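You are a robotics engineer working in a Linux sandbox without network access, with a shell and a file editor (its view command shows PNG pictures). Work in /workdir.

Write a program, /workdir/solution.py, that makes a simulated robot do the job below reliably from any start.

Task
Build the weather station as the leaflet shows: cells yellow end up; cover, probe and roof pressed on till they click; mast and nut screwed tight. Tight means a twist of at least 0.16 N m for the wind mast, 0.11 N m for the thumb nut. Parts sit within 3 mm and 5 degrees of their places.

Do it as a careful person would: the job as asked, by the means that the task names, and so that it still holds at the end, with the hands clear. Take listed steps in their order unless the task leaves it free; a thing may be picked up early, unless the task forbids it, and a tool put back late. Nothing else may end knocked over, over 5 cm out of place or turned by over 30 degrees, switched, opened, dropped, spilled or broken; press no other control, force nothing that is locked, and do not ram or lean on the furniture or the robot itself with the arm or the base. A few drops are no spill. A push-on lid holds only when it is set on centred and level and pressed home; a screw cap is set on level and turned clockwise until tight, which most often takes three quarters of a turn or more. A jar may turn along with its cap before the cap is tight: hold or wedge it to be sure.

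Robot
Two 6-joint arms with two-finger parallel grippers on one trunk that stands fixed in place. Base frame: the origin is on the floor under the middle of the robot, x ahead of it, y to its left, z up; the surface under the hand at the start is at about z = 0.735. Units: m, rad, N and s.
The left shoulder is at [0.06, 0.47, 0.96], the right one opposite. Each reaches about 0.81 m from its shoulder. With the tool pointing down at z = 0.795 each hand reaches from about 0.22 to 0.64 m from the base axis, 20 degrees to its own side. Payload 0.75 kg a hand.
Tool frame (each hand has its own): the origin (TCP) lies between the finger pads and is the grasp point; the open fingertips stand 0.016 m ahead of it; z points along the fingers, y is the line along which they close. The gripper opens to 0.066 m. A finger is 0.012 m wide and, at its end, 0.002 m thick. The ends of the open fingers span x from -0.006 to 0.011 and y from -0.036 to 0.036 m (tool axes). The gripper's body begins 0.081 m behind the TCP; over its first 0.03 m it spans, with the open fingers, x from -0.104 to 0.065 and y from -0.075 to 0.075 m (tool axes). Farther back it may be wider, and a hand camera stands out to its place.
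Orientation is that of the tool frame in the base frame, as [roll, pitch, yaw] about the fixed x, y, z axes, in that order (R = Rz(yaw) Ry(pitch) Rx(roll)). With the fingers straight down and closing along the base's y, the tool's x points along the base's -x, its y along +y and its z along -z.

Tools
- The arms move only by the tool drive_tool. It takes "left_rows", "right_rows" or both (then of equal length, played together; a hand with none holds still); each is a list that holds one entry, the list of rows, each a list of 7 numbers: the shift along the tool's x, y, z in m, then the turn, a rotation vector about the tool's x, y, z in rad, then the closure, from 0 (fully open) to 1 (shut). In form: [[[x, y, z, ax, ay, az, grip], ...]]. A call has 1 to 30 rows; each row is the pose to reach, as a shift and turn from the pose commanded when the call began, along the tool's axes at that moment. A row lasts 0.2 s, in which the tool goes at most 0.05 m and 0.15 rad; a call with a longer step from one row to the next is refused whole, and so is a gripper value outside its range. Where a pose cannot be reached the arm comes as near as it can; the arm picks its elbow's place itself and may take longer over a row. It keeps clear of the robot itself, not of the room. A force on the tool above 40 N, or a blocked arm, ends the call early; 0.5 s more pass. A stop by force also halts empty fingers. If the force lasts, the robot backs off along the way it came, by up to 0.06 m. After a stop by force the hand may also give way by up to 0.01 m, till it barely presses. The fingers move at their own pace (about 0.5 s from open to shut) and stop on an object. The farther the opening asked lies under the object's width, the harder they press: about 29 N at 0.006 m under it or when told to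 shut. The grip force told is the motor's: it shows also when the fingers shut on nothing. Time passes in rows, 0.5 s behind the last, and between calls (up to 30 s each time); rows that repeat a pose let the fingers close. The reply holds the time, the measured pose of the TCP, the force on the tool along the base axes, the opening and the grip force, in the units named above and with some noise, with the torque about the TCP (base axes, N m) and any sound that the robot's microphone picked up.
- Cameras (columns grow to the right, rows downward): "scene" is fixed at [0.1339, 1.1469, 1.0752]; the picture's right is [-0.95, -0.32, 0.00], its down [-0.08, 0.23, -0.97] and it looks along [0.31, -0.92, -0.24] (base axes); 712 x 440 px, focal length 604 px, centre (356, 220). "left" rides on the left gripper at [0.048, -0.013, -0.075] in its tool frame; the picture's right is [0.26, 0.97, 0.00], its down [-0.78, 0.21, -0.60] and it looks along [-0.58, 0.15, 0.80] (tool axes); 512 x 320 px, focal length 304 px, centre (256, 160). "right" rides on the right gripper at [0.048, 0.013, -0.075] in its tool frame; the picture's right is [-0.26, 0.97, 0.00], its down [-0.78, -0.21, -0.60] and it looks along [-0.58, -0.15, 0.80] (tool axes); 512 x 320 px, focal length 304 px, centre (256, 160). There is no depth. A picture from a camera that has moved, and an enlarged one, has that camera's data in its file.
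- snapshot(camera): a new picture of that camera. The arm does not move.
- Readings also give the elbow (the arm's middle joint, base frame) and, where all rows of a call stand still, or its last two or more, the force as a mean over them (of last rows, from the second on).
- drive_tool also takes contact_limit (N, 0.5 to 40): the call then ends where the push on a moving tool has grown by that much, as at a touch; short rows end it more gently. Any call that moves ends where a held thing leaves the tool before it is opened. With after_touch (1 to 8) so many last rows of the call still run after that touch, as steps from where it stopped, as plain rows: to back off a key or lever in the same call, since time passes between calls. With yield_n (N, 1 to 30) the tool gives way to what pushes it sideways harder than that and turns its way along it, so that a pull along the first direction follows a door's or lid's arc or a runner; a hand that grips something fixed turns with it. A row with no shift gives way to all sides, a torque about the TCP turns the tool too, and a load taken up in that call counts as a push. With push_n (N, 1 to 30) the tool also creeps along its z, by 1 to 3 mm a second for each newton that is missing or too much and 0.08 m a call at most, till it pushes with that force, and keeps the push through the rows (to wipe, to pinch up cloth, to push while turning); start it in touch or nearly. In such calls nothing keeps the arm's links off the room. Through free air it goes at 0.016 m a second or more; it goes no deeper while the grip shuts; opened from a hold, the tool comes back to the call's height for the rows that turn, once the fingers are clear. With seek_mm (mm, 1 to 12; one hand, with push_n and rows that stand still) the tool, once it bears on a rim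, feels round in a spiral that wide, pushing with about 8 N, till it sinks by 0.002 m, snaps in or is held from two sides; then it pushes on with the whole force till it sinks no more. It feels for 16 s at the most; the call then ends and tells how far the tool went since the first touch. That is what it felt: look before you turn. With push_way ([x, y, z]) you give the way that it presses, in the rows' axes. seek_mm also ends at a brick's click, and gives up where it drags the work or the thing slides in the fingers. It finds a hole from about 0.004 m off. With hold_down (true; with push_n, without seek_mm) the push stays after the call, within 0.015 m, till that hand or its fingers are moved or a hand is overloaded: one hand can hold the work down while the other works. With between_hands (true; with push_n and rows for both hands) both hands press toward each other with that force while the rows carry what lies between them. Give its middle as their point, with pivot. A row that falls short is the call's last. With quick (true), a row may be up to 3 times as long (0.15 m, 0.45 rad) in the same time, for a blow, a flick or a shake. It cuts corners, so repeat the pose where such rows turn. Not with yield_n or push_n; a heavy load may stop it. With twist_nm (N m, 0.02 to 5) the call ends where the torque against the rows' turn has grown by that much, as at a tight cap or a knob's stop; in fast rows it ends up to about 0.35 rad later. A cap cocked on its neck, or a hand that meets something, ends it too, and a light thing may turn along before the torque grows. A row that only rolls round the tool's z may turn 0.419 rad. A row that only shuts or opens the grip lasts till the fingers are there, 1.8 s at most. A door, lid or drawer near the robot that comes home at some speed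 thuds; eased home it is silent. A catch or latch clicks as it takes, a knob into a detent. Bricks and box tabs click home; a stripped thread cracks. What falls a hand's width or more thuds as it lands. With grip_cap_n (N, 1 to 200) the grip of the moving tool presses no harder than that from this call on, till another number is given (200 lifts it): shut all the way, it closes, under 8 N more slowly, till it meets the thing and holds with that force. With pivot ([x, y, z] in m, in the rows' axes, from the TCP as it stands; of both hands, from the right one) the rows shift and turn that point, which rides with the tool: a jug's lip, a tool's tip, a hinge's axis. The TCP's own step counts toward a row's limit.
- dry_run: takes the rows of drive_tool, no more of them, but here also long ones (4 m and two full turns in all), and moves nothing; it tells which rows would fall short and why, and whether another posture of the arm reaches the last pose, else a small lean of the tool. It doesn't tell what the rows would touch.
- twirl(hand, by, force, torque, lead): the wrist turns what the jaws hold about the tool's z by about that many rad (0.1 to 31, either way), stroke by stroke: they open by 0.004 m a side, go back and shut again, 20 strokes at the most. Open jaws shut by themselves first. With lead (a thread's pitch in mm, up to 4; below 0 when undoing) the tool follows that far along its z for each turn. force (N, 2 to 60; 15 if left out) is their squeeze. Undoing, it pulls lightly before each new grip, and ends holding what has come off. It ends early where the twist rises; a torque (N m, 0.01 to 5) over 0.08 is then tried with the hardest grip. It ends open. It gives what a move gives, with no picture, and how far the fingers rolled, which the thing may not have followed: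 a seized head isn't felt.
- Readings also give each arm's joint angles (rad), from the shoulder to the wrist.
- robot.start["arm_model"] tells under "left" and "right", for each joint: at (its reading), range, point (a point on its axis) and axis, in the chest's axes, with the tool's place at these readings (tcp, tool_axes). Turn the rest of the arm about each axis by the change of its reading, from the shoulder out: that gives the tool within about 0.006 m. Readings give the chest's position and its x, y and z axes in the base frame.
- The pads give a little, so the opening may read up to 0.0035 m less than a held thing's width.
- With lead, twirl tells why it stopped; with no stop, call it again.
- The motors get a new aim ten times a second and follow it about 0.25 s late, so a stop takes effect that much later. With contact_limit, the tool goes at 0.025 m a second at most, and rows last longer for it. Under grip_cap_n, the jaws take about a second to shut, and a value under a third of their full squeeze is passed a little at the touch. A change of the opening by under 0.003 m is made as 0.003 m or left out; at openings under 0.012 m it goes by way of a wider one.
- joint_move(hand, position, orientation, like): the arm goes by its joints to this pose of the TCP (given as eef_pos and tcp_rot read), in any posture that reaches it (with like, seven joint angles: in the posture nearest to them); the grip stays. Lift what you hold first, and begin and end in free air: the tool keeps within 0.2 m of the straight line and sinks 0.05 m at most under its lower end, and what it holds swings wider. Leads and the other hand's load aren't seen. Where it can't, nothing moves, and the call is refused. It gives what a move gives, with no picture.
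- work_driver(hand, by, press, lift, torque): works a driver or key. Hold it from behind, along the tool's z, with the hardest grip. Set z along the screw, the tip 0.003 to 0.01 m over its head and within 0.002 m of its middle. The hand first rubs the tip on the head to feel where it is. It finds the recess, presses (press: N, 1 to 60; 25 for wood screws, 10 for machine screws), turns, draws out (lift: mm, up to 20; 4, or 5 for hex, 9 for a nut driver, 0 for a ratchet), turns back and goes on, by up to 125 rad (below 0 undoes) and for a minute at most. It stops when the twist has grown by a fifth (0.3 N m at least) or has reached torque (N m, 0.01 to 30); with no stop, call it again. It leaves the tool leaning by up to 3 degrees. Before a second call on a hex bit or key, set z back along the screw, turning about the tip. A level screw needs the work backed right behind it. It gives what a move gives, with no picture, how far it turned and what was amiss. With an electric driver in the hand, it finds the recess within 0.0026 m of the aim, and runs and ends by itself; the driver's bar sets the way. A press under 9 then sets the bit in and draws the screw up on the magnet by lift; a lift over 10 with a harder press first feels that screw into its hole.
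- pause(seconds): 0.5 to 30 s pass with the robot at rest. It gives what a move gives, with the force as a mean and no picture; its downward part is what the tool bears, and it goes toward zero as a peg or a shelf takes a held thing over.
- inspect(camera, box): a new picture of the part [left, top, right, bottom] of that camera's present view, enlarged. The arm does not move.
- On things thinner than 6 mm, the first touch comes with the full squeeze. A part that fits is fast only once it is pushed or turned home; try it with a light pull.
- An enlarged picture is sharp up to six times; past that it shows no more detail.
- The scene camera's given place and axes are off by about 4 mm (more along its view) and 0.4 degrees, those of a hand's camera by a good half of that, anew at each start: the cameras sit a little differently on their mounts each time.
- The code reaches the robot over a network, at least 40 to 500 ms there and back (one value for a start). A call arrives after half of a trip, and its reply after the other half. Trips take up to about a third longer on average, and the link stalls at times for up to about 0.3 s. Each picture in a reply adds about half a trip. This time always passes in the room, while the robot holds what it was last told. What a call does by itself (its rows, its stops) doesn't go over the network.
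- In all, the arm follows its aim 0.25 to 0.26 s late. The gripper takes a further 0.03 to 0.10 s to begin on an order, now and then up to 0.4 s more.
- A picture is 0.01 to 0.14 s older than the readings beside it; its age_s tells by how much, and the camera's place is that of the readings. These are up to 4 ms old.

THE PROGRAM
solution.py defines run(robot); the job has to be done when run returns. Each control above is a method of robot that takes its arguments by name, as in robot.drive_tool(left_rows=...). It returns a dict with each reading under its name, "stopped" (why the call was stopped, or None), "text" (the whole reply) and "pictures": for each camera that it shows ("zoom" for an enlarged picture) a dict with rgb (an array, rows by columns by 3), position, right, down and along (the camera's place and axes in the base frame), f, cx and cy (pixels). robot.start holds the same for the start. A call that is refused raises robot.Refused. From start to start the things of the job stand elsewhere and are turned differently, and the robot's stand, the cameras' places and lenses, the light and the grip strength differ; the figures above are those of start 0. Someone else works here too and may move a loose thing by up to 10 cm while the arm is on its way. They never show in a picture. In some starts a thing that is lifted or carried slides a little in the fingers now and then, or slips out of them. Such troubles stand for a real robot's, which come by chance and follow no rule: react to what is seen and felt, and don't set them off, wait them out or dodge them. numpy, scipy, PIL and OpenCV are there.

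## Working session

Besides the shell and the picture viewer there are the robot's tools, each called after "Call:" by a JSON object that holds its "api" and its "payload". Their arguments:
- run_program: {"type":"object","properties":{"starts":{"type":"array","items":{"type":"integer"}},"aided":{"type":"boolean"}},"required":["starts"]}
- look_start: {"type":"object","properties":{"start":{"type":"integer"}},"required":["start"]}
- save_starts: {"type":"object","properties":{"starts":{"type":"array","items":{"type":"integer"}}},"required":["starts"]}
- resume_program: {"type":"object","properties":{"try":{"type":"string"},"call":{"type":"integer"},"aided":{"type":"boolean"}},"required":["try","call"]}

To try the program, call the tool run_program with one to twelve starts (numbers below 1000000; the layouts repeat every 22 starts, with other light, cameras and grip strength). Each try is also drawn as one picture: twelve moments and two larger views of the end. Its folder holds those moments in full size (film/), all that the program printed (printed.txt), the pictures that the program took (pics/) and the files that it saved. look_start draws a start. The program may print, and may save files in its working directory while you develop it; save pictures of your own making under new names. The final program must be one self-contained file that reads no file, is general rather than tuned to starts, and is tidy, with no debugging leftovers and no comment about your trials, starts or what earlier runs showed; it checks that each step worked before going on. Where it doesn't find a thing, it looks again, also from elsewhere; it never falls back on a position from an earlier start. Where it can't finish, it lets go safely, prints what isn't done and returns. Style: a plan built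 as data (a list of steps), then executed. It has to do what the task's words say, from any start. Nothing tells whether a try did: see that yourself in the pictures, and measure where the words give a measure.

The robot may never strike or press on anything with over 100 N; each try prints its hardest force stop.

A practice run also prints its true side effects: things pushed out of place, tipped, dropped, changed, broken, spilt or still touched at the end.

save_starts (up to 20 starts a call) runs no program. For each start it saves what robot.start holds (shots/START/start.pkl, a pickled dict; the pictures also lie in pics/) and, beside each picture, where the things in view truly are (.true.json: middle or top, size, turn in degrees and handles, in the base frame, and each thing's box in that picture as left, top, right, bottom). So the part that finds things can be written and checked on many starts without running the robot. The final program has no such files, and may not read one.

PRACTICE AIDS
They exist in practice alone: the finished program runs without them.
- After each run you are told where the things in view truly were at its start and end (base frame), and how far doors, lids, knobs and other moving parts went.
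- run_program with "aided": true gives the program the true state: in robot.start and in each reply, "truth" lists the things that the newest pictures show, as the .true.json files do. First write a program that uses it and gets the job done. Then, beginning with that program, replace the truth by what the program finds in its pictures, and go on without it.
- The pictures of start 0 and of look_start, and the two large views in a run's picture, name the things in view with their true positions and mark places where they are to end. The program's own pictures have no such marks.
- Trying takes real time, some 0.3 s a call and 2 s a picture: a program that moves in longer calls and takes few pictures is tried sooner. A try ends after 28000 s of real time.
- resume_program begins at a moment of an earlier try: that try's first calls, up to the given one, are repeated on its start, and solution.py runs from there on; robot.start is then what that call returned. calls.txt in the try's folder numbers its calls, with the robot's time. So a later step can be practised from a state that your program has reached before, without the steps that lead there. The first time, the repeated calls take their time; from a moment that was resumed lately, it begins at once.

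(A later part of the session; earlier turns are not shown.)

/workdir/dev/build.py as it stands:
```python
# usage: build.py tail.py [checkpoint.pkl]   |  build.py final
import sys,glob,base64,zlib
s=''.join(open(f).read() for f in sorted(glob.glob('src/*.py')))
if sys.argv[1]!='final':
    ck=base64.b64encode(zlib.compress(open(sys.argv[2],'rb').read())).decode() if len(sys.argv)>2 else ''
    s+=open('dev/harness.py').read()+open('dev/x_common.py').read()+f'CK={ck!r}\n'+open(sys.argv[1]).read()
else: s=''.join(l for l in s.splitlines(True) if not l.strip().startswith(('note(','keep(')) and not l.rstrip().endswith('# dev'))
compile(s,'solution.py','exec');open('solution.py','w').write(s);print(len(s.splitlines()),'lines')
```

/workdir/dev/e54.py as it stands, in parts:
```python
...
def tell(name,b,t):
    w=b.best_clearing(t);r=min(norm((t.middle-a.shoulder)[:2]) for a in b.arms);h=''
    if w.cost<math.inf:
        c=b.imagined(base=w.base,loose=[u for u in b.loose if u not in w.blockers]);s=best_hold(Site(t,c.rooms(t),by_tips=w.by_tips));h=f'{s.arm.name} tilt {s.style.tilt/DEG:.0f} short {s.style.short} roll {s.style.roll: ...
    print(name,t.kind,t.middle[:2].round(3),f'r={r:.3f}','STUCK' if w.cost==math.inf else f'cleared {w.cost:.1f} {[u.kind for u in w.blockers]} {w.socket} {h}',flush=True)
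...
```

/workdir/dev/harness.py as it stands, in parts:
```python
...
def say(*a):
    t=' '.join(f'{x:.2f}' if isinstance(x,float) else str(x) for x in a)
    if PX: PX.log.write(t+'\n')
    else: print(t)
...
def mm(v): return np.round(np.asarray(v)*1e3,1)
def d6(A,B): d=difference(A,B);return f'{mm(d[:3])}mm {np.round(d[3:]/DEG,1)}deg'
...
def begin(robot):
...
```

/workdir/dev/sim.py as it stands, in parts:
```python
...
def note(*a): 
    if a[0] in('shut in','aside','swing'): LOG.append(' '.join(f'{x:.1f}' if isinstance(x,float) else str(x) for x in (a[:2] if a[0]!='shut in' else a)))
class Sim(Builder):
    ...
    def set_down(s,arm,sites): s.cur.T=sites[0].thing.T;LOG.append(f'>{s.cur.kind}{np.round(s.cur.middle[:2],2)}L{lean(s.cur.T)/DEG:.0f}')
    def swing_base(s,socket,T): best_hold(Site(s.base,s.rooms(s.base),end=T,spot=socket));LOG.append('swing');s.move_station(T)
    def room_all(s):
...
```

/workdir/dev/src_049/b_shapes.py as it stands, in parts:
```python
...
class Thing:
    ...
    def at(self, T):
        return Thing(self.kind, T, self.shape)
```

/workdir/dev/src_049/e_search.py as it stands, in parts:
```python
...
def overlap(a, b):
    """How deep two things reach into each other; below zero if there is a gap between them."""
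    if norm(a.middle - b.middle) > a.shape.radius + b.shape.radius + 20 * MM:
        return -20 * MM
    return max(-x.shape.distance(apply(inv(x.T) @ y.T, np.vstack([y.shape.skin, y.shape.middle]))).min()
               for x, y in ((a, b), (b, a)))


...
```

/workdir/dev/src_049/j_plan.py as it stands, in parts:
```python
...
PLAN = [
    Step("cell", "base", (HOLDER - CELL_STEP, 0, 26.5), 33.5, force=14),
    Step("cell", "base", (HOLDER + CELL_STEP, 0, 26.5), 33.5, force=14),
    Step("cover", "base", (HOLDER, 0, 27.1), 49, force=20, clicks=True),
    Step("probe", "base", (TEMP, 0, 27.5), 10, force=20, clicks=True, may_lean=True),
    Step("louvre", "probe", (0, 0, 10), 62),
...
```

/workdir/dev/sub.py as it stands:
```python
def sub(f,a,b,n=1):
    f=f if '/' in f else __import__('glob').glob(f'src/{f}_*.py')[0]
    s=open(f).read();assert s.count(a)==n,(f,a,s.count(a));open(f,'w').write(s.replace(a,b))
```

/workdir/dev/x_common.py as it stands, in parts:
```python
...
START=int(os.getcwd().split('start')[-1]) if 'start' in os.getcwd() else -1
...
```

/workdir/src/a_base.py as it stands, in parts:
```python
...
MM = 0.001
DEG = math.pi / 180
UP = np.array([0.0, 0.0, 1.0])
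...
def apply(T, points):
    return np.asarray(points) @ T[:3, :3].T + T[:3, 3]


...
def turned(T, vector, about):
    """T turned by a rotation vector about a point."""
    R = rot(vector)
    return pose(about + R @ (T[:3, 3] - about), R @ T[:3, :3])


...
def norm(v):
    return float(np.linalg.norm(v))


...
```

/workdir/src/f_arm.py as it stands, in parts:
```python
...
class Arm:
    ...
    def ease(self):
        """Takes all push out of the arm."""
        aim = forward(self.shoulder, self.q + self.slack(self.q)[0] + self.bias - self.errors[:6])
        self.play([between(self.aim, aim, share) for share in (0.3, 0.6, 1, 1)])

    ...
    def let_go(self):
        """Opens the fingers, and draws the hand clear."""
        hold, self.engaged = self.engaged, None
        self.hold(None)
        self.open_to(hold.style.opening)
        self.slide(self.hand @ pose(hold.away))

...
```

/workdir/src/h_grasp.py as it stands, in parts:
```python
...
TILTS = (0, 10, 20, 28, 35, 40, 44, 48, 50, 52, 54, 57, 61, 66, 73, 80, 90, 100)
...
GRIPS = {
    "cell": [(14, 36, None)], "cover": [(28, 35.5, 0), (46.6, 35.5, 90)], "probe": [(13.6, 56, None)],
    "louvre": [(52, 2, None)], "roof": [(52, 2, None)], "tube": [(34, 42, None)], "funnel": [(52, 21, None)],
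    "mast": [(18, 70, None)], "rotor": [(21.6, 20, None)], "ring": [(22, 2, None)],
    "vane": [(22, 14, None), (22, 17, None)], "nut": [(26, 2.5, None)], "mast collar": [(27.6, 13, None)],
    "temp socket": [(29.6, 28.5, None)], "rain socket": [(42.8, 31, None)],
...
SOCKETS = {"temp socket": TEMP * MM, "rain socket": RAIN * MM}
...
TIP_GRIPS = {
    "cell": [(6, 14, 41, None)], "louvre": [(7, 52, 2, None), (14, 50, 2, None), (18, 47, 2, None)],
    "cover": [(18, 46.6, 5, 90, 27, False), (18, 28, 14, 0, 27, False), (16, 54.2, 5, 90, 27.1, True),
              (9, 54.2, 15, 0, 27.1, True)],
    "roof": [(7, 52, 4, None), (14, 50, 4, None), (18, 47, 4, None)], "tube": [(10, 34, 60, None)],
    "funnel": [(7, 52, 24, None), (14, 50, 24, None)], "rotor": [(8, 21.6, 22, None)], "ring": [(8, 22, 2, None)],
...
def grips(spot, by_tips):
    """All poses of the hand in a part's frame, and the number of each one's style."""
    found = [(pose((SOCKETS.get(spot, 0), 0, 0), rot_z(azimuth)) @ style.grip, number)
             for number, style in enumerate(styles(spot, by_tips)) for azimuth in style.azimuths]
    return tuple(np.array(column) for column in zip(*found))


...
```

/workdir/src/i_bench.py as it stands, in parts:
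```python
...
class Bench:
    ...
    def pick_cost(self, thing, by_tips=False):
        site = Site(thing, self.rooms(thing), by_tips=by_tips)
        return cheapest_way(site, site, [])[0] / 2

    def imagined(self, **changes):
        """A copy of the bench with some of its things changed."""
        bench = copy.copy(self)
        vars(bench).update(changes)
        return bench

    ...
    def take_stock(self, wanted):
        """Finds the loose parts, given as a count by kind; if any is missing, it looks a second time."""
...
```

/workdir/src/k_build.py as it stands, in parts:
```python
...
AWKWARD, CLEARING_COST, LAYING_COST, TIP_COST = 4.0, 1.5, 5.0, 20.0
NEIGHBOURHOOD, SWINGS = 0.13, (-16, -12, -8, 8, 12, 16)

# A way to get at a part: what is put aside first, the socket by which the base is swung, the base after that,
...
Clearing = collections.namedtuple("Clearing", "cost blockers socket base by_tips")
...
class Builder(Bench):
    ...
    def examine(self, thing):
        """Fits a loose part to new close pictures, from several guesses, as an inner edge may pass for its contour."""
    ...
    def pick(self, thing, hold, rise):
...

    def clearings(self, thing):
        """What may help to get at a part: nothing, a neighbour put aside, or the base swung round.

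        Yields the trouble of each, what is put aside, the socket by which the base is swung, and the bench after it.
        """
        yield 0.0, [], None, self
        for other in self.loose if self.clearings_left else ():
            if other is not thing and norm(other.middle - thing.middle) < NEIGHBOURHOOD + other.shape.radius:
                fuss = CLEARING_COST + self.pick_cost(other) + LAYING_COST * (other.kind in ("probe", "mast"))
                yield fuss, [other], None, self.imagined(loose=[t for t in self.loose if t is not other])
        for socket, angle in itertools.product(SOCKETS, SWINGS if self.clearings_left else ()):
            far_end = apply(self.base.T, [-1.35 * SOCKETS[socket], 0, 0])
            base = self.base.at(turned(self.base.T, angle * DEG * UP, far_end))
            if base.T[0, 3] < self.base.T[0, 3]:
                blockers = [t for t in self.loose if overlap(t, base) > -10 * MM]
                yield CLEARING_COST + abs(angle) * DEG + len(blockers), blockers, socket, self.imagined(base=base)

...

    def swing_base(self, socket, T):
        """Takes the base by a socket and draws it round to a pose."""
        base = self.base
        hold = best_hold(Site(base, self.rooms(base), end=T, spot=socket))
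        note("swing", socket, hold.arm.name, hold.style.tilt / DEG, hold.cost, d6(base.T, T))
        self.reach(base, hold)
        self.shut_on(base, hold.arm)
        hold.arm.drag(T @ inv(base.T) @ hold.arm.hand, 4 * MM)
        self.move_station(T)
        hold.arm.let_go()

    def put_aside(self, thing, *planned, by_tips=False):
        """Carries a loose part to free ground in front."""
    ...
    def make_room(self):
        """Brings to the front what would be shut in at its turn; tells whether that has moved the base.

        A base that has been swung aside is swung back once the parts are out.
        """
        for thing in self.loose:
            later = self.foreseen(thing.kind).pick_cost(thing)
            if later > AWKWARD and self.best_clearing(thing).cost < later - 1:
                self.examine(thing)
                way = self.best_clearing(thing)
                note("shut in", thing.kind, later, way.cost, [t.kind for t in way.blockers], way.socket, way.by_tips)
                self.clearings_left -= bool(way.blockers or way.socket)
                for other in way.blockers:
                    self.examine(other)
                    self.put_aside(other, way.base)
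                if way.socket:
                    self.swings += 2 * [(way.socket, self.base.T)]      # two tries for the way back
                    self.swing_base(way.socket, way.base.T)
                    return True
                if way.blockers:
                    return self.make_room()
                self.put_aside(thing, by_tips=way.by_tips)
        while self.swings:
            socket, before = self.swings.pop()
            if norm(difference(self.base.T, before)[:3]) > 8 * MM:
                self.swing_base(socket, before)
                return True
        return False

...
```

```bash
cd /workdir && export OMP_NUM_THREADS=1 OPENBLAS_NUM_THREADS=1 && cat > /tmp/p.py <<'E'
exec(open('dev/sub.py').read())
s=open('src/k_build.py').read()
a=s.index('    def clearings');b=s.index('    def swing_base')
s=s[:a]+'''    def base_swings(self):
        """The base as it is, and swung toward the robot: the trouble of each, the socket to take, and the base."""
        yield 0.0, None, self.base
        for socket, angle in itertools.product(SOCKETS, SWINGS if self.clearings_left else ()):
            far_end = apply(self.base.T, [-1.35 * SOCKETS[socket], 0, 0])
            base = self.base.at(turned(self.base.T, angle * DEG * UP, far_end))
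            if base.T[0, 3] < self.base.T[0, 3]:
                yield CLEARING_COST + abs(angle) * DEG, socket, base

    def clearings(self, thing):
        """The ways that may let a hand get at a part, each with its cost up to the pick."""
        others = [t for t in self.loose if t is not thing and self.clearings_left]
        neighbours = [t for t in others if norm(t.middle - thing.middle) < NEIGHBOURHOOD + t.shape.radius]
        removal = functools.cache(lambda t: CLEARING_COST + self.pick_cost(t) + LAYING_COST * (t.kind in LAID_DOWN))
        for (fuss, socket, base), neighbour in itertools.product(self.base_swings(), [None] + neighbours):
            blockers = [t for t in others if t is neighbour or socket and overlap(t, base) > -10 * MM]
            for by_tips in {False, thing.kind in TIP_GRIPS}:
                yield Clearing(fuss + sum(map(removal, blockers)) + TIP_COST * by_tips, blockers, socket, base, by_tips)

    def best_clearing(self, thing, most):
        """The easiest way to get at a part, or None if none costs less than `most`."""
        best = None
        for way in sorted(self.clearings(thing), key=lambda way: way.cost):
            if way.cost < most:
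                bench = self.imagined(base=way.base, loose=[t for t in self.loose if t not in way.blockers])
                cost = way.cost + bench.pick_cost(thing, way.by_tips)
                if cost < most:
                    best, most = way, cost
        return best

'''+s[b:]
open('src/k_build.py','w').write(s)
sub('k','''NEIGHBOURHOOD, SWINGS = 0.13, (-16, -12, -8, 8, 12, 16)
''','''NEIGHBOURHOOD, SWINGS, LAID_DOWN = 0.13, (-22, -16, -12, -8, 8, 12, 16, 22), ("probe", "mast")
''')
sub('k','CLEARING_COST + abs(angle) * DEG, socket','CLEARING_COST + (angle / 20) ** 4, socket')
sub('k','''            if later > AWKWARD and self.best_clearing(thing).cost < later - 1:
                self.examine(thing)
                way = self.best_clearing(thing)
                note("shut in", thing.kind, later, way.cost, [t.kind for t in way.blockers], way.socket, way.by_tips)
''','''            way = later > AWKWARD and self.best_clearing(thing, later - 1)
            if way:
                self.examine(thing)
                way = self.best_clearing(thing, later) or way
                note("shut in", thing.kind, later, way.cost, [t.kind for t in way.blockers], way.socket, way.by_tips)
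''')
E
python3 /tmp/p.py; sed -i "s/w=b.best_clearing(t);/w=b.best_clearing(t,math.inf) or Clearing(math.inf,0,0,0,0);/" dev/e54.py; sed -i "s/LOG.append('swing');/LOG.append(f'swing{difference(s.base.T,T)[5]\/DEG:.0f}');/" dev/sim.py; (time python3 dev/e54.py > /tmp/s1.txt 2>&1 &  python3 dev/sim.py 0 0 047_start88 046_start70 046_start71 046_start74 044_start75 046_start76 044_start78 049_start20 049_start21 > /tmp/s2.txt 2>&1; wait); cut -c1-260 /tmp/s1.txt /tmp/s2.txt; grep -h "shut in\|^swing\|^aside" runs/049_start2[01]/log.txt | cut -c1-100
```

```text
116 louvre [0.78 0.33] r=0.738 cleared 20.0 [] None left tilt 44 short 18 roll 0
96 louvre [0.77 0.3 ] r=0.725 cleared 20.0 [] None left tilt 40 short 14 roll 0
119/288 louvre [ 0.64 -0.03] r=0.726 cleared 10.2 ['mast', 'vane'] rain socket right tilt 50 short 0 roll 0
119/485 louvre [ 0.64 -0.03] r=0.728 cleared 11.2 ['mast', 'vane'] rain socket right tilt 52 short 0 roll 0
119/994 louvre [ 0.64 -0.03] r=0.728 cleared 10.2 ['mast', 'vane'] rain socket right tilt 50 short 0 roll 0
044_start67 ring [ 0.62 -0.05] r=0.703 cleared 20.0 [] None right tilt 44 short 8 roll 0
044_start67 ring [ 0.63 -0.04] r=0.715 STUCK
046_start70 vane [0.67 0.01] r=0.767 STUCK
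046_start71 vane [0.65 0.01] r=0.748 cleared 25.2 ['louvre', 'louvre'] temp socket left tilt 54 short 8 roll 0
046_start74 louvre [0.79 0.35] r=0.736 cleared 20.0 [] None left tilt 66 short 7 roll 0
046_start74 vane [ 0.68 -0.01] r=0.767 STUCK
044_start75 louvre [0.63 0.01] r=0.727 cleared 4.6 ['vane'] rain socket left tilt 48 short 0 roll 0
044_start75 rotor [ 0.78 -0.24] r=0.760 STUCK
046_start77 cover [0.82 0.43] r=0.758 STUCK
046_start77 cover [0.78 0.46] r=0.715 STUCK
046_start79 louvre [0.62 0.13] r=0.658 STUCK
046_start79 louvre [0.64 0.14] r=0.670 STUCK
046_start79 louvre [0.67 0.1 ] r=0.708 STUCK
046_start79 louvre [0.65 0.09] r=0.699 STUCK
046_start79 louvre [0.65 0.13] r=0.685 STUCK
047_start102 cover [0.8  0.29] r=0.759 STUCK
044_start81 louvre [0.8  0.53] r=0.741 cleared 20.0 [] None left tilt 61 short 14 roll 0
044_start82 cover [0.82 0.47] r=0.756 STUCK
044_start82 rotor [ 0.82 -0.34] r=0.775 STUCK
047_start88 [0.54 0.15] ok 38s worst 4.4 vane | >vane[0.3  0.08]L0
046_start70 [0.54 0.05] ok 28s worst 1.6 louvre | shut in vane inf 1.5 [] temp socket False | swing8 | shut in vane inf 0.0 [] None False | aside vane | >vane[0.3  0.15]L0 | swing-8
046_start71 [ 0.54 -0.05] ok 17s worst 1.6 vane | shut in vane inf 0.0 [] None False | aside vane | >vane[ 0.3  -0.01]L0 | >cover[0.42 0.43]L90
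046_start74 [0.54 0.05] ok 31s worst 2.4 vane | shut in vane inf 1.9 [] temp socket False | swing16 | shut in vane inf 0.0 [] None False | aside vane | >vane[0.3  0.04]L0 | swing-16
044_start75 [0.54 0.1 ] ok 40s worst 2.1 louvre | shut in louvre inf 1.9 [] temp socket False | swing16 | shut in louvre inf 0.0 [] None False | aside louvre | >louvre[0.3 0.2]L0 | swing-16 | >cover[ 0.33 -0.01]L90
046_start76 [0.54 0.05] ok 40s worst 1.8 louvre | shut in louvre inf 0.0 [] None False | aside louvre | >louvre[0.49 0.4 ]L0 | >cover[0.3  0.12]L90
044_start78 [0.55 0.05] ok 42s worst 1.2 vane | shut in cover inf 6.7 ['probe'] None False | aside probe | >probe[0.35 0.52]L90 | >cover[0.34 0.25]L90
049_start20 [ 0.54 -0.05] ok 19s worst 3.8 louvre | shut in louvre inf 0.0 [] None False | aside louvre | >louvre[ 0.35 -0.14]L0 | >cover[0.34 0.  ]L90
049_start21 [ 0.54 -0.  ] ok 28s worst 1.2 louvre | 
shut in louvre inf 4.21 [] rain socket
swing rain socket right 10.00 0.13 [-40.9   5.7   0. ]mm [ -0.   0. -16.]deg
shut in louvre inf 2.42 [] None
aside louvre right Style(tilt=0.6981317007977318, roll=0, span=52, low=2, azimuth=None, along=None, 
swing rain socket right 10.00 0.10 [ 46.7 -15.1   0.1]mm [-0.   0.  17.8]deg
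real	1m20.801s
user	1m20.329s
sys	0m0.044s
```

```bash
cd /workdir && sed -n 1,6p dev/x_common.py; sed -n 33,60p dev/x_common.py; cat > dev/t_tips.py <<'E'
def run(robot):
    global TILTS
    b=begin(robot)
    try:
        b.take_stock(collections.Counter(s.part for s in PLAN))
        for k in GRIPS: grips(k,False)
        ALL=dict(TIP_GRIPS);TILTS={0:(40,44),1:(48,50,52),2:(54,57,61,66)}[START%3];done=[]
        for kind,n in [('louvre',2),('louvre',1),('roof',2),('funnel',1),('ring',0),('nut',0),('rotor',0),('vane',0),('cell',0),('tube',0),('cover',None),('louvre',2)]:
            TIP_GRIPS[kind]=ALL[kind] if n is None else [ALL[kind][n]];key=len(done)+2;done.append(None)
            t=min([t for t in b.loose if t.kind==kind and t not in done],key=lambda t:b.pick_cost(t,key))
            if b.pick_cost(t,key)==math.inf: say('TIPS',kind,n,'no hold');continue
            done[-1]=t
            try:
                b.examine(t);P=t.T;b.put_aside(t,by_tips=key);Q=t.T;b.examine(t);say('TIPS',kind,n,'moved',mm(norm(Q[:3,3]-P[:3,3])),'off',d6(Q,t.T))
            except b.mishaps as e:
                say('TIPS',kind,n,'TROUBLE',e)
                for a in b.arms:
                    if a.engaged:a.ease();a.let_go()
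                b.take_stock(collections.Counter(s.part for s in PLAN))
    except Exception: say(traceback.format_exc());print(traceback.format_exc()[-600:])
E
python3 dev/build.py dev/t_tips.py
```

```text
import os
START=int(os.getcwd().split('start')[-1]) if 'start' in os.getcwd() else -1
_stock=Bench.take_stock
def _kept_stock(self,wanted):
    _stock(self,wanted);checkpoint(self,'stock')
Bench.take_stock=_kept_stock
Builder.carry=_clumsy
2741 lines
```

Call:
{"api": "run_program", "payload": {"starts": [15,16,11,4,8], "aided": true}}

```text
start 15: the program ran to its end; ended at 2177 s after 1123 calls; force stops 0; side effects: none; picture: runs/050_start15/film.png
truly, at the start (base frame, m): penlight cell middle [0.522, 0.187, 0.769], turned 76.0 degrees; penlight cell middle [0.6, 0.499, 0.76], turned 84.0 degrees; shield louvre middle [0.605, 0.403, 0.75], turned 90.0 degrees; shield louvre middle [0.474, 0.33, 0.75], turned 106.0 degrees; shield louvre middle [0.467, 0.111, 0.75], turned -36.0 degrees; shield louvre middle [0.745, 0.477, 0.749], turned 135.0 degrees; rain tube middle [0.62, -0.263, 0.779], turned 65.0 degrees; rain funnel middle [0.475, -0.234, 0.76], turned -71.0 degrees; cup rotor middle [0.726, -0.348, 0.759], turned -85.0 degrees; spacer ring middle [0.476, -0.333, 0.748], turned 152.0 degrees; wind vane middle [0.453, -0.062, 0.764], turned -12.0 degrees; cell cover middle [0.562, 0.282, 0.758], turned 151.0 degrees; temperature probe middle [0.68, 0.265, 0.786], turned -90.0 degrees; shield roof middle [0.535, 0.477, 0.753], turned -168.0 degrees; wind mast middle [0.59, -0.175, 0.834], turned -90.0 degrees; thumb nut middle [0.597, -0.419, 0.743], turned 135.0 degrees
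truly, at the end (base frame, m): penlight cell middle [0.385, 0.202, 0.76], turned 35.0 degrees; penlight cell middle [0.6, 0.499, 0.76], turned 84.0 degrees; shield louvre middle [0.62, 0.409, 0.75], turned 91.0 degrees; shield louvre middle [0.462, 0.312, 0.75], turned 107.0 degrees; shield louvre middle [0.467, 0.111, 0.75], turned -36.0 degrees; shield louvre middle [0.745, 0.477, 0.749], turned 135.0 degrees; rain tube middle [0.419, -0.439, 0.77], turned -100.0 degrees; rain funnel middle [0.478, -0.236, 0.76], turned -81.0 degrees; cup rotor middle [0.297, 0.084, 0.75], turned -2.0 degrees; spacer ring middle [0.473, -0.321, 0.748], turned 161.0 degrees; wind vane middle [0.387, -0.047, 0.758], turned -2.0 degrees; cell cover middle [0.547, 0.258, 0.758], turned 152.0 degrees; temperature probe middle [0.68, 0.265, 0.786], turned -90.0 degrees; shield roof middle [0.538, 0.501, 0.749], turned 150.0 degrees; wind mast middle [0.59, -0.175, 0.834], turned -90.0 degrees; thumb nut middle [0.377, -0.187, 0.743], turned 20.0 degrees

start 16: the program ran to its end; ended at 1781 s after 849 calls; force stops 0; side effects: none; picture: runs/050_start16/film.png
truly, at the start (base frame, m): penlight cell middle [0.529, 0.261, 0.769], turned 137.0 degrees; penlight cell middle [0.538, 0.357, 0.769], turned 121.0 degrees; shield louvre middle [0.626, 0.334, 0.75], turned -175.0 degrees; shield louvre middle [0.478, 0.336, 0.75], turned -82.0 degrees; shield louvre middle [0.498, -0.007, 0.75], turned 18.0 degrees; shield louvre middle [0.629, 0.235, 0.75], turned -175.0 degrees; rain tube middle [0.461, 0.096, 0.779], turned 95.0 degrees; rain funnel middle [0.456, -0.115, 0.76], turned -63.0 degrees; cup rotor middle [0.745, -0.42, 0.759], turned -56.0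 degrees; spacer ring middle [0.507, -0.334, 0.748], turned 69.0 degrees; wind vane middle [0.695, -0.176, 0.764], turned -90.0 degrees; cell cover middle [0.738, 0.453, 0.754], turned 72.0 degrees; temperature probe middle [0.68, 0.215, 0.786], turned -90.0 degrees; shield roof middle [0.627, 0.455, 0.749], turned 12.0 degrees; wind mast middle [0.59, -0.225, 0.834], turned -90.0 degrees; thumb nut middle [0.465, -0.407, 0.752], turned 135.0 degrees
truly, at the end (base frame, m): penlight cell middle [0.395, 0.429, 0.742], turned 149.0 degrees; penlight cell middle [0.538, 0.357, 0.769], turned 121.0 degrees; shield louvre middle [0.637, 0.346, 0.75], turned -162.0 degrees; shield louvre middle [0.478, 0.336, 0.75], turned -81.0 degrees; shield louvre middle [0.521, 0.007, 0.75], turned 32.0 degrees; shield louvre middle [0.629, 0.235, 0.75], turned -175.0 degrees; rain tube middle [0.494, 0.517, 0.752], turned 0.0 degrees; rain funnel middle [0.434, -0.094, 0.759], turned -39.0 degrees; cup rotor middle [0.505, -0.122, 0.759], turned -44.0 degrees; spacer ring middle [0.401, -0.204, 0.739], turned -69.0 degrees; wind vane middle [0.695, -0.176, 0.764], turned -90.0 degrees; cell cover middle [0.386, 0.196, 0.749], turned -61.0 degrees; temperature probe middle [0.68, 0.215, 0.786], turned -90.0 degrees; wind mast middle [0.59, -0.225, 0.834], turned -90.0 degrees; thumb nut middle [0.313, -0.169, 0.748], turned 30.0 degrees; weather station base middle [0.591, 0.0, 0.774], turned -90.0 degrees

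start 11: the program ran to its end; ended at 1773 s after 889 calls; force stops 0; side effects: none; picture: runs/050_start11/film.png
truly, at the start (base frame, m): penlight cell middle [0.432, 0.306, 0.76], turned 115.0 degrees; penlight cell middle [0.632, 0.331, 0.769], turned 140.0 degrees; shield louvre middle [0.451, 0.132, 0.75], turned -104.0 degrees; shield louvre middle [0.394, 0.391, 0.741], turned 12.0 degrees; shield louvre middle [0.518, 0.446, 0.75], turned 124.0 degrees; shield louvre middle [0.584, 0.254, 0.75], turned -24.0 degrees; rain tube middle [0.493, -0.117, 0.779], turned 79.0 degrees; rain funnel middle [0.541, -0.417, 0.753], turned -15.0 degrees; cup rotor middle [0.665, -0.347, 0.759], turned 174.0 degrees; spacer ring middle [0.576, -0.241, 0.748], turned -15.0 degrees; wind vane middle [0.699, -0.192, 0.764], turned 66.0 degrees; cell cover middle [0.73, 0.42, 0.758], turned 139.0 degrees; temperature probe middle [0.68, 0.265, 0.786], turned -90.0 degrees; shield roof middle [0.622, 0.497, 0.75], turned -140.0 degrees; wind mast middle [0.59, -0.175, 0.834], turned -90.0 degrees; thumb nut middle [0.486, -0.24, 0.752], turned 91.0 degrees
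truly, at the end (base frame, m): penlight cell middle [0.404, 0.512, 0.742], turned 149.0 degrees; penlight cell middle [0.632, 0.331, 0.769], turned 140.0 degrees; shield louvre middle [0.451, 0.132, 0.75], turned -104.0 degrees; shield louvre middle [0.394, 0.391, 0.741], turned 12.0 degrees; shield louvre middle [0.527, 0.399, 0.75], turned 120.0 degrees; shield louvre middle [0.584, 0.254, 0.75], turned -24.0 degrees; rain funnel middle [0.495, -0.412, 0.753], turned 4.0 degrees; cup rotor middle [0.339, -0.019, 0.75], turned -129.0 degrees; spacer ring middle [0.579, -0.226, 0.748], turned -27.0 degrees; wind vane middle [0.387, -0.258, 0.757], turned -45.0 degrees; cell cover middle [0.312, 0.159, 0.749], turned 31.0 degrees; temperature probe middle [0.68, 0.265, 0.786], turned -90.0 degrees; shield roof middle [0.636, 0.518, 0.744], turned -170.0 degrees; wind mast middle [0.59, -0.175, 0.834], turned -90.0 degrees; thumb nut middle [0.379, -0.421, 0.748], turned 60.0 degrees

start 4: the program ran to its end; ended at 1394 s after 709 calls; force stops 0; side effects: none; picture: runs/050_start4/film.png
truly, at the start (base frame, m): penlight cell middle [0.485, 0.273, 0.769], turned 28.0 degrees; penlight cell middle [0.587, 0.407, 0.769], turned -37.0 degrees; shield louvre middle [0.547, 0.329, 0.75], turned -29.0 degrees; shield louvre middle [0.292, 0.334, 0.741], turned 93.0 degrees; shield louvre middle [0.696, 0.394, 0.749], turned 1.0 degrees; shield louvre middle [0.694, 0.512, 0.741], turned -90.0 degrees; rain tube middle [0.463, -0.415, 0.77], turned 144.0 degrees; rain funnel middle [0.439, 0.023, 0.76], turned -65.0 degrees; cup rotor middle [0.674, -0.363, 0.759], turned 34.0 degrees; spacer ring middle [0.476, -0.308, 0.748], turned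 -170.0 degrees; wind vane middle [0.641, 0.072, 0.764], turned 86.0 degrees; cell cover middle [0.53, 0.519, 0.749], turned -121.0 degrees; temperature probe middle [0.63, 0.265, 0.786], turned -90.0 degrees; shield roof middle [0.526, 0.417, 0.753], turned 148.0 degrees; wind mast middle [0.54, -0.175, 0.834], turned -90.0 degrees; thumb nut middle [0.548, -0.319, 0.752], turned -66.0 degrees
truly, at the end (base frame, m): penlight cell middle [0.431, 0.377, 0.751], turned -1.0 degrees; penlight cell middle [0.587, 0.407, 0.769], turned -37.0 degrees; shield louvre middle [0.558, 0.339, 0.75], turned -26.0 degrees; shield louvre middle [0.292, 0.334, 0.741], turned 93.0 degrees; shield louvre middle [0.696, 0.394, 0.749], turned 1.0 degrees; shield louvre middle [0.321, -0.013, 0.741], turned 150.0 degrees; rain tube middle [0.473, -0.308, 0.761], turned -150.0 degrees; rain funnel middle [0.44, 0.022, 0.76], turned -65.0 degrees; cup rotor middle [0.295, -0.349, 0.75], turned 110.0 degrees; spacer ring middle [0.421, -0.201, 0.748], turned 0.0 degrees; wind vane middle [0.641, 0.072, 0.764], turned 86.0 degrees; cell cover middle [0.34, 0.118, 0.749], turned 90.0 degrees; temperature probe middle [0.63, 0.265, 0.786], turned -90.0 degrees; shield roof middle [0.539, 0.434, 0.753], turned 103.0 degrees; wind mast middle [0.54, -0.175, 0.834], turned -90.0 degrees; thumb nut middle [0.32, -0.202, 0.748], turned -109.0 degrees

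start 8: the program ran to its end; ended at 1947 s after 915 calls; force stops 0; side effects: none; picture: runs/050_start8/film.png
truly, at the start (base frame, m): penlight cell middle [0.43, 0.253, 0.769], turned 114.0 degrees; penlight cell middle [0.59, 0.397, 0.769], turned -95.0 degrees; shield louvre middle [0.499, 0.471, 0.75], turned -7.0 degrees; shield louvre middle [0.392, 0.373, 0.75], turned 107.0 degrees; shield louvre middle [0.684, 0.504, 0.746], turned 178.0 degrees; shield louvre middle [0.694, 0.376, 0.75], turned 161.0 degrees; rain tube middle [0.442, -0.128, 0.779], turned 31.0 degrees; rain funnel middle [0.541, -0.244, 0.76], turned 75.0 degrees; cup rotor middle [0.462, -0.419, 0.752], turned -138.0 degrees; spacer ring middle [0.416, -0.191, 0.748], turned -125.0 degrees; wind vane middle [0.634, 0.037, 0.764], turned 79.0 degrees; cell cover middle [0.585, 0.51, 0.754], turned 157.0 degrees; temperature probe middle [0.63, 0.265, 0.786], turned -90.0 degrees; shield roof middle [0.526, 0.26, 0.753], turned -112.0 degrees; wind mast middle [0.54, -0.175, 0.834], turned -90.0 degrees; thumb nut middle [0.456, -0.289, 0.752], turned 54.0 degrees
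truly, at the end (base frame, m): penlight cell middle [0.297, 0.12, 0.742], turned -59.0 degrees; penlight cell middle [0.59, 0.397, 0.769], turned -95.0 degrees; shield louvre middle [0.514, 0.458, 0.75], turned -2.0 degrees; shield louvre middle [0.4, 0.363, 0.75], turned 132.0 degrees; shield louvre middle [0.684, 0.504, 0.746], turned 178.0 degrees; shield louvre middle [0.694, 0.376, 0.75], turned 161.0 degrees; rain tube middle [0.306, -0.172, 0.752], turned 60.0 degrees; rain funnel middle [0.543, -0.244, 0.76], turned 84.0 degrees; cup rotor middle [0.324, 0.009, 0.75], turned 43.0 degrees; spacer ring middle [0.43, -0.199, 0.748], turned -148.0 degrees; wind vane middle [0.634, 0.037, 0.764], turned 79.0 degrees; cell cover middle [0.327, 0.249, 0.749], turned -120.0 degrees; temperature probe middle [0.63, 0.265, 0.786], turned -90.0 degrees; shield roof middle [0.53, 0.245, 0.753], turned -103.0 degrees; wind mast middle [0.54, -0.175, 0.834], turned -90.0 degrees; thumb nut middle [0.523, -0.34, 0.752], turned 49.0 degrees
```

```bash
cd /workdir; for s in 15 16 4 11 8; do echo "== $s"; grep -E "^TIPS|^aside|^shut|Trace|Error" runs/050_start$s/log.txt | sed -E 's/Style\(tilt=([-0-9.]{4})[0-9]*, roll=([0-9])[0-9.]*, short=([0-9]+), span=([0-9.]+).*\)/t\1 r\2 s\3 w\4/' | cut -c1-110 | paste -sd' ' | sed 's/aside/\naside/g' | cut -c1-240; done
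```

```text
== 15

aside louvre left t0.69 r0 s18 w47 3.75 [0.4  0.21 0.74] TIPS louvre 2 TROUBLE the fingers did not get the louvre 
aside louvre left t0.69 r0 s14 w50 2.51 [0.4  0.21 0.74] TIPS louvre 1 TROUBLE the fingers did not get the louvre 
aside roof left t0.69 r0 s18 w47 3.74 [0.39 0.21 0.74] TIPS roof 2 TROUBLE the fingers did not get the roof 
aside funnel right t0.69 r0 s14 w50 2.45 [ 0.38 -0.19  0.75] TIPS funnel 1 TROUBLE the fingers did not get the funnel 
aside ring right t0.69 r0 s8 w22 1.14 [ 0.38 -0.2   0.74] TIPS ring 0 TROUBLE the fingers did not get the ring 
aside nut right t0.69 r0 s9 w26 1.34 [ 0.38 -0.19  0.74] shut 24.50 26 [ 0.7 -0.3 -0.5]mm [ 0.1 -0.2  0. ]deg TIPS nut 0 moved 317.70 off [-1.9  2.2  0.6]mm [-0.2  0.1 -2. ]deg 
aside rotor right t0.69 r0 s8 w21.6 1.52 [0.29 0.08 0.74] shut 19.40 21.60 [-1.5  0.3 -1.1]mm [-0.   0.3  0.1]deg TIPS rotor 0 moved 606.90 off [0.3 1.5 0.9]mm [-0.6  0.2  3.1]deg 
aside vane right t0.69 r0 s8 w22 1.15 [ 0.39 -0.05  0.74] shut 19.70 22 [-1.4 -1.1  0.3]mm [-0.2  0.4 -0.2]deg TIPS vane 0 moved 65.80 off [-0.6  1.  -2.3]mm [-0.3 -3.9  2.2]deg 
aside cell left t0.69 r0 s6 w14 0.86 [0.39 0.2  0.74] shut 12.90 14 [-0.1 -0.6  0.2]mm [-0.1 -0.1  0.1]deg TIPS cell 0 moved 136.80 off [-0.8  0.6  0.6]mm [ 0.1 -0.1 -4.7]deg 
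aside tube right t0.69 r0 s10 w34 1.53 [ 0.42 -0.44  0.74] shut 31.60 34 [-1.   0.9  0.8]mm [0.1 0.2 0.1]deg TIPS tube 0 moved 267.30 off [-1.   0.9  0.5]mm [ 0.2 -0.1  7.7]deg 
aside cover left t-0.1 r0 s18 w46.6 3.33 [0.37 0.05 0.75] shut 45.60 46.60 [ 0.  -0.3 -0. ]mm [-0.   0.1 -0. ]deg TIPS cover None TROUBLE the left arm fell short: stopped in row 6 (left hand): the held thing left the tool; t 
aside louvre left t0.69 r0 s18 w47 3.84 [ 0.38 -0.02  0.74] TIPS louvre 2 TROUBLE the fingers did not get the louvre
== 16

aside louvre right t0.83 r0 s18 w47 4.16 [ 0.39 -0.22  0.74] TIPS louvre 2 TROUBLE the fingers did not get the louvre 
aside louvre right t0.83 r0 s14 w50 3.06 [ 0.39 -0.22  0.74] TIPS louvre 1 TROUBLE the fingers did not get the louvre 
aside roof left t0.83 r0 s18 w47 5.09 [0.39 0.2  0.74] TIPS roof 2 TROUBLE the fingers did not get the roof 
aside funnel right t0.83 r0 s14 w50 2.67 [ 0.38 -0.21  0.75] TIPS funnel 1 TROUBLE the fingers did not get the funnel 
aside ring right t0.83 r0 s8 w22 1.35 [ 0.4  -0.2   0.74] shut 19.20 22 [-1.1  0.   1. ]mm [0.1 0.  0. ]deg TIPS ring 0 moved 170.20 off [ 0.7 -2.8  0.4]mm [-0.2  0.2 -1.5]deg 
aside nut right t0.83 r0 s9 w26 1.72 [ 0.31 -0.16  0.75] shut 24.60 26 [ 0.2 -0.1  0.9]mm [ 0.  -0.2 -0.1]deg TIPS nut 0 moved 290.10 off [ 2.5  2.1 -0. ]mm [-0.  -0.   0.9]deg 
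aside rotor right t0.83 r0 s8 w21.6 1.84 [0.3  0.03 0.74] shut 19.20 21.60 [-1.4  0.8 -0.4]mm [ 0.2 -0.1 -0. ]deg TIPS rotor 0 TROUBLE the right arm fell short: stopped in row 24 (right hand): the held thing left the tool; t TIPS vane 0 no 
aside cell left t0.90 r0 s6 w14 1.16 [0.38 0.41 0.74] shut 12.60 14 [-1.3  0.2  0.2]mm [ 0.1  0.2 -0.2]deg TIPS cell 0 moved 207.10 off [-0.   0.2  1.5]mm [ 0.2 -0.1  0.2]deg 
aside tube left t0.83 r0 s10 w34 1.69 [0.49 0.49 0.75] shut 31.80 34 [-0.6 -0.6  1.1]mm [-0.2  0.3  0.3]deg TIPS tube 0 moved 388.10 off [-0.4 -0.5  0.1]mm [0.2 0.3 0.7]deg 
aside cover left t-0.4 r0 s18 w46.6 4.09 [0.4  0.21 0.75] shut 48.00 46.60 [-0.5  0.4 -0.2]mm [ 0.1  0.1 -0.1]deg TIPS cover None moved 395.20 off [ 1.5 -2.3 -0.7]mm [ 0.2  0.5 -0.1]deg 
aside louvre left t0.83 r0 s18 w47 4.09 [0.35 0.01 0.74] TIPS louvre 2 TROUBLE the fingers did not get the louvre
== 4

aside louvre left t0.83 r0 s18 w47 4.18 [ 0.32 -0.01  0.74] TIPS louvre 2 TROUBLE the fingers did not get the louvre 
aside louvre left t0.83 r0 s14 w50 4.72 [ 0.32 -0.01  0.74] shut 49.00 50 [-1.3  0.8 -0.5]mm [ 0.1  0.4 -0.1]deg TIPS louvre 1 moved 640.90 off [-0.1 -0.4  1.1]mm [ 0.3  0.3 -1.5]deg 
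aside roof left t0.83 r0 s18 w47 4.01 [0.43 0.42 0.74] TIPS roof 2 TROUBLE the fingers did not get the roof 
aside funnel left t0.83 r0 s14 w50 2.70 [0.36 0.12 0.75] TIPS funnel 1 TROUBLE the fingers did not get the funnel 
aside ring right t0.83 r0 s8 w22 1.35 [ 0.42 -0.2   0.74] shut 19.10 22 [-0.  -1.   0.4]mm [ 0.  -0.1 -0. ]deg TIPS ring 0 moved 120.60 off [-0.3  0.  -0.5]mm [-0.   0.2 -1.6]deg 
aside nut right t0.90 r0 s9 w26 1.63 [ 0.31 -0.2   0.75] shut 24.50 26 [ 0.5 -0.5 -0.3]mm [-0.   0.1 -0.1]deg TIPS nut 0 moved 264.70 off [-1.9 -1.   1.3]mm [-0.6 -0.  -0.5]deg 
aside rotor right t0.83 r0 s8 w21.6 1.43 [ 0.3  -0.36  0.74] shut 19.40 21.60 [0.3 0.2 0. ]mm [ 0.1 -0.2  0. ]deg TIPS rotor 0 moved 364.80 off [0.2 0.1 1.2]mm [-0.1 -0.4  0.4]deg TIPS vane 0 no hold 
aside cell left t0.90 r0 s6 w14 1.16 [0.43 0.4  0.75] shut 13.00 14 [-0.  -0.1  0.8]mm [-0.1  0.2  0.2]deg TIPS cell 0 moved 141.10 off [ 2.5 -0.1  0.1]mm [-0.1 -0.2 -0.7]deg 
aside tube right t0.83 r0 s10 w34 1.69 [ 0.49 -0.34  0.76] shut 31.70 34 [-1.1  0.7  0.8]mm [-0.   0.1  0.2]deg TIPS tube 0 moved 84.30 off [1.8 0.6 0.6]mm [-0.1  0.3 -0.2]deg 
aside cover left Style(tilt=0.0, roll=0, short=18, span=46.6, low=5, azimuth=90, along=27, endwise=False) 3.27 shut 45.70 46.60 [-0.7 -0.5 -0.5]mm [-0.1  0.1  0.1]deg TIPS cover None moved 455.10 off [-1.  -0.1  0.1]mm [ 0.3  0.  -0. ]deg 
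aside louvre left t0.83 r0 s18 w47 3.95 [0.43 0.26 0.74] TIPS louvre 2 TROUBLE the fingers did not get the louvre
== 11

aside louvre left t0.94 r0 s18 w47 4.25 [0.51 0.43 0.74] TIPS louvre 2 TROUBLE the fingers did not get the louvre 
aside louvre left t0.94 r0 s14 w50 2.84 [0.51 0.43 0.74] TIPS louvre 1 TROUBLE the fingers did not get the louvre 
aside roof left t0.94 r0 s18 w47 4.38 [0.42 0.52 0.74] TIPS roof 2 TROUBLE the fingers did not get the roof 
aside funnel right t1.15 r0 s14 w50 1.98 [ 0.38 -0.19  0.75] TIPS funnel 1 TROUBLE the fingers did not get the funnel 
aside ring right t0.94 r0 s8 w22 2.58 [0.36 0.   0.74] TIPS ring 0 TROUBLE the fingers did not get the ring 
aside nut right t0.94 r0 s9 w26 1.70 [ 0.37 -0.42  0.75] shut 24.30 26 [ 0.1 -0.4  1.1]mm [-0.1 -0.1  0.2]deg TIPS nut 0 moved 211.20 off [0.1 0.5 0.2]mm [ 0.5 -0.5 -0.6]deg 
aside rotor right t0.94 r0 s8 w21.6 1.63 [ 0.35 -0.01  0.74] shut 19.00 21.60 [-0.3  0.  -1.2]mm [ 0.  -0.2  0.1]deg TIPS rotor 0 moved 472.90 off [-1.4 -0.1 -0.1]mm [-0.1  0.2 -3.7]deg 
aside vane right t0.94 r0 s8 w22 2.23 [ 0.39 -0.25  0.74] shut 19.40 22 [-1.3 -0.5 -0.9]mm [-0.   0.1  0.1]deg TIPS vane 0 moved 316.00 off [ 2.6 -1.5  0.8]mm [  8.2 -14.    5.2]deg 
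aside cell left t0.94 r0 s6 w14 1.23 [0.39 0.49 0.74] shut 12.90 14 [-0.3 -0.   0.7]mm [ 0.3  0.3 -0.1]deg TIPS cell 0 moved 188.80 off [-0.4  0.7  0.1]mm [ 0.   0.2 -0.4]deg 
aside tube right t0.94 r0 s10 w34 1.86 [ 0.43 -0.49  0.75] shut 31.50 34 [-0.9 -1.8  0.3]mm [-0.1  0.1 -0.1]deg TIPS tube 0 moved 386.40 off [-2.4  0.4 -0. ]mm [ 0.1 -0.5  0.8]deg 
aside cover left t0.61 r0 s16 w54.2 4.40 [0.3  0.18 0.75] shut 54.00 54.20 [-1.  -0.1 -0.6]mm [-0.1  0.  -0.1]deg TIPS cover None moved 466.30 off [-0.6 -1.4 -0.2]mm [-0.1 -0.1  0.9]deg 
aside louvre left t0.94 r0 s18 w47 4.12 [0.51 0.43 0.74] TIPS louvre 2 TROUBLE the fingers did not get the louvre
== 8

aside louvre left t0.94 r0 s18 w47 4.33 [0.43 0.37 0.74] TIPS louvre 2 TROUBLE the fingers did not get the louvre 
aside louvre left t0.94 r0 s14 w50 3.02 [0.43 0.37 0.74] TIPS louvre 1 TROUBLE the fingers did not get the louvre 
aside roof left t0.94 r0 s18 w47 4.63 [0.35 0.48 0.74] TIPS roof 2 TROUBLE the fingers did not get the roof 
aside funnel right t0.94 r0 s14 w50 2.83 [0.36 0.   0.75] TIPS funnel 1 TROUBLE the fingers did not get the funnel 
aside ring right t0.94 r0 s8 w22 2.97 [ 0.37 -0.2   0.74] TIPS ring 0 TROUBLE the fingers did not get the ring 
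aside nut right t0.94 r0 s9 w26 1.80 [ 0.33 -0.22  0.75] TIPS nut 0 TROUBLE the nut is not where it was 
aside rotor right t0.94 r0 s8 w21.6 1.32 [ 0.32 -0.    0.74] shut 19.30 21.60 [-0.3  0.6  0.7]mm [0.1 0.1 0. ]deg TIPS rotor 0 moved 437.40 off [-0.4  1.4  0.3]mm [-0.2  0.3 -7.2]deg TIPS vane 0 no hold 
aside cell left t0.94 r0 s6 w14 1.22 [0.28 0.11 0.74] shut 12.60 14 [-0.6 -0.4  0.7]mm [0.  0.2 0. ]deg TIPS cell 0 moved 211.90 off [-0.5  1.3  0. ]mm [-0.1 -0.1  1. ]deg 
aside tube right t0.94 r0 s10 w34 1.85 [ 0.28 -0.15  0.75] shut 31.70 34 [-0.4 -0.2 -0.3]mm [-0.2  0.1  0.2]deg TIPS tube 0 moved 168.90 off [-0.2  0.4 -1.5]mm [ 0.1 -0.3  0.4]deg 
aside cover left t-0.2 r0 s18 w46.6 3.28 [0.35 0.24 0.75] shut 45.80 46.60 [1.3 0.1 0.6]mm [ 0.  -0.4  0.2]deg TIPS cover None moved 335.60 off [-0.5 -0.3 -1.3]mm [-0.3  0.1 -0.7]deg 
aside louvre left t0.94 r0 s18 w47 4.39 [0.44 0.   0.74] TIPS louvre 2 TROUBLE the fingers did not get the louvre
```

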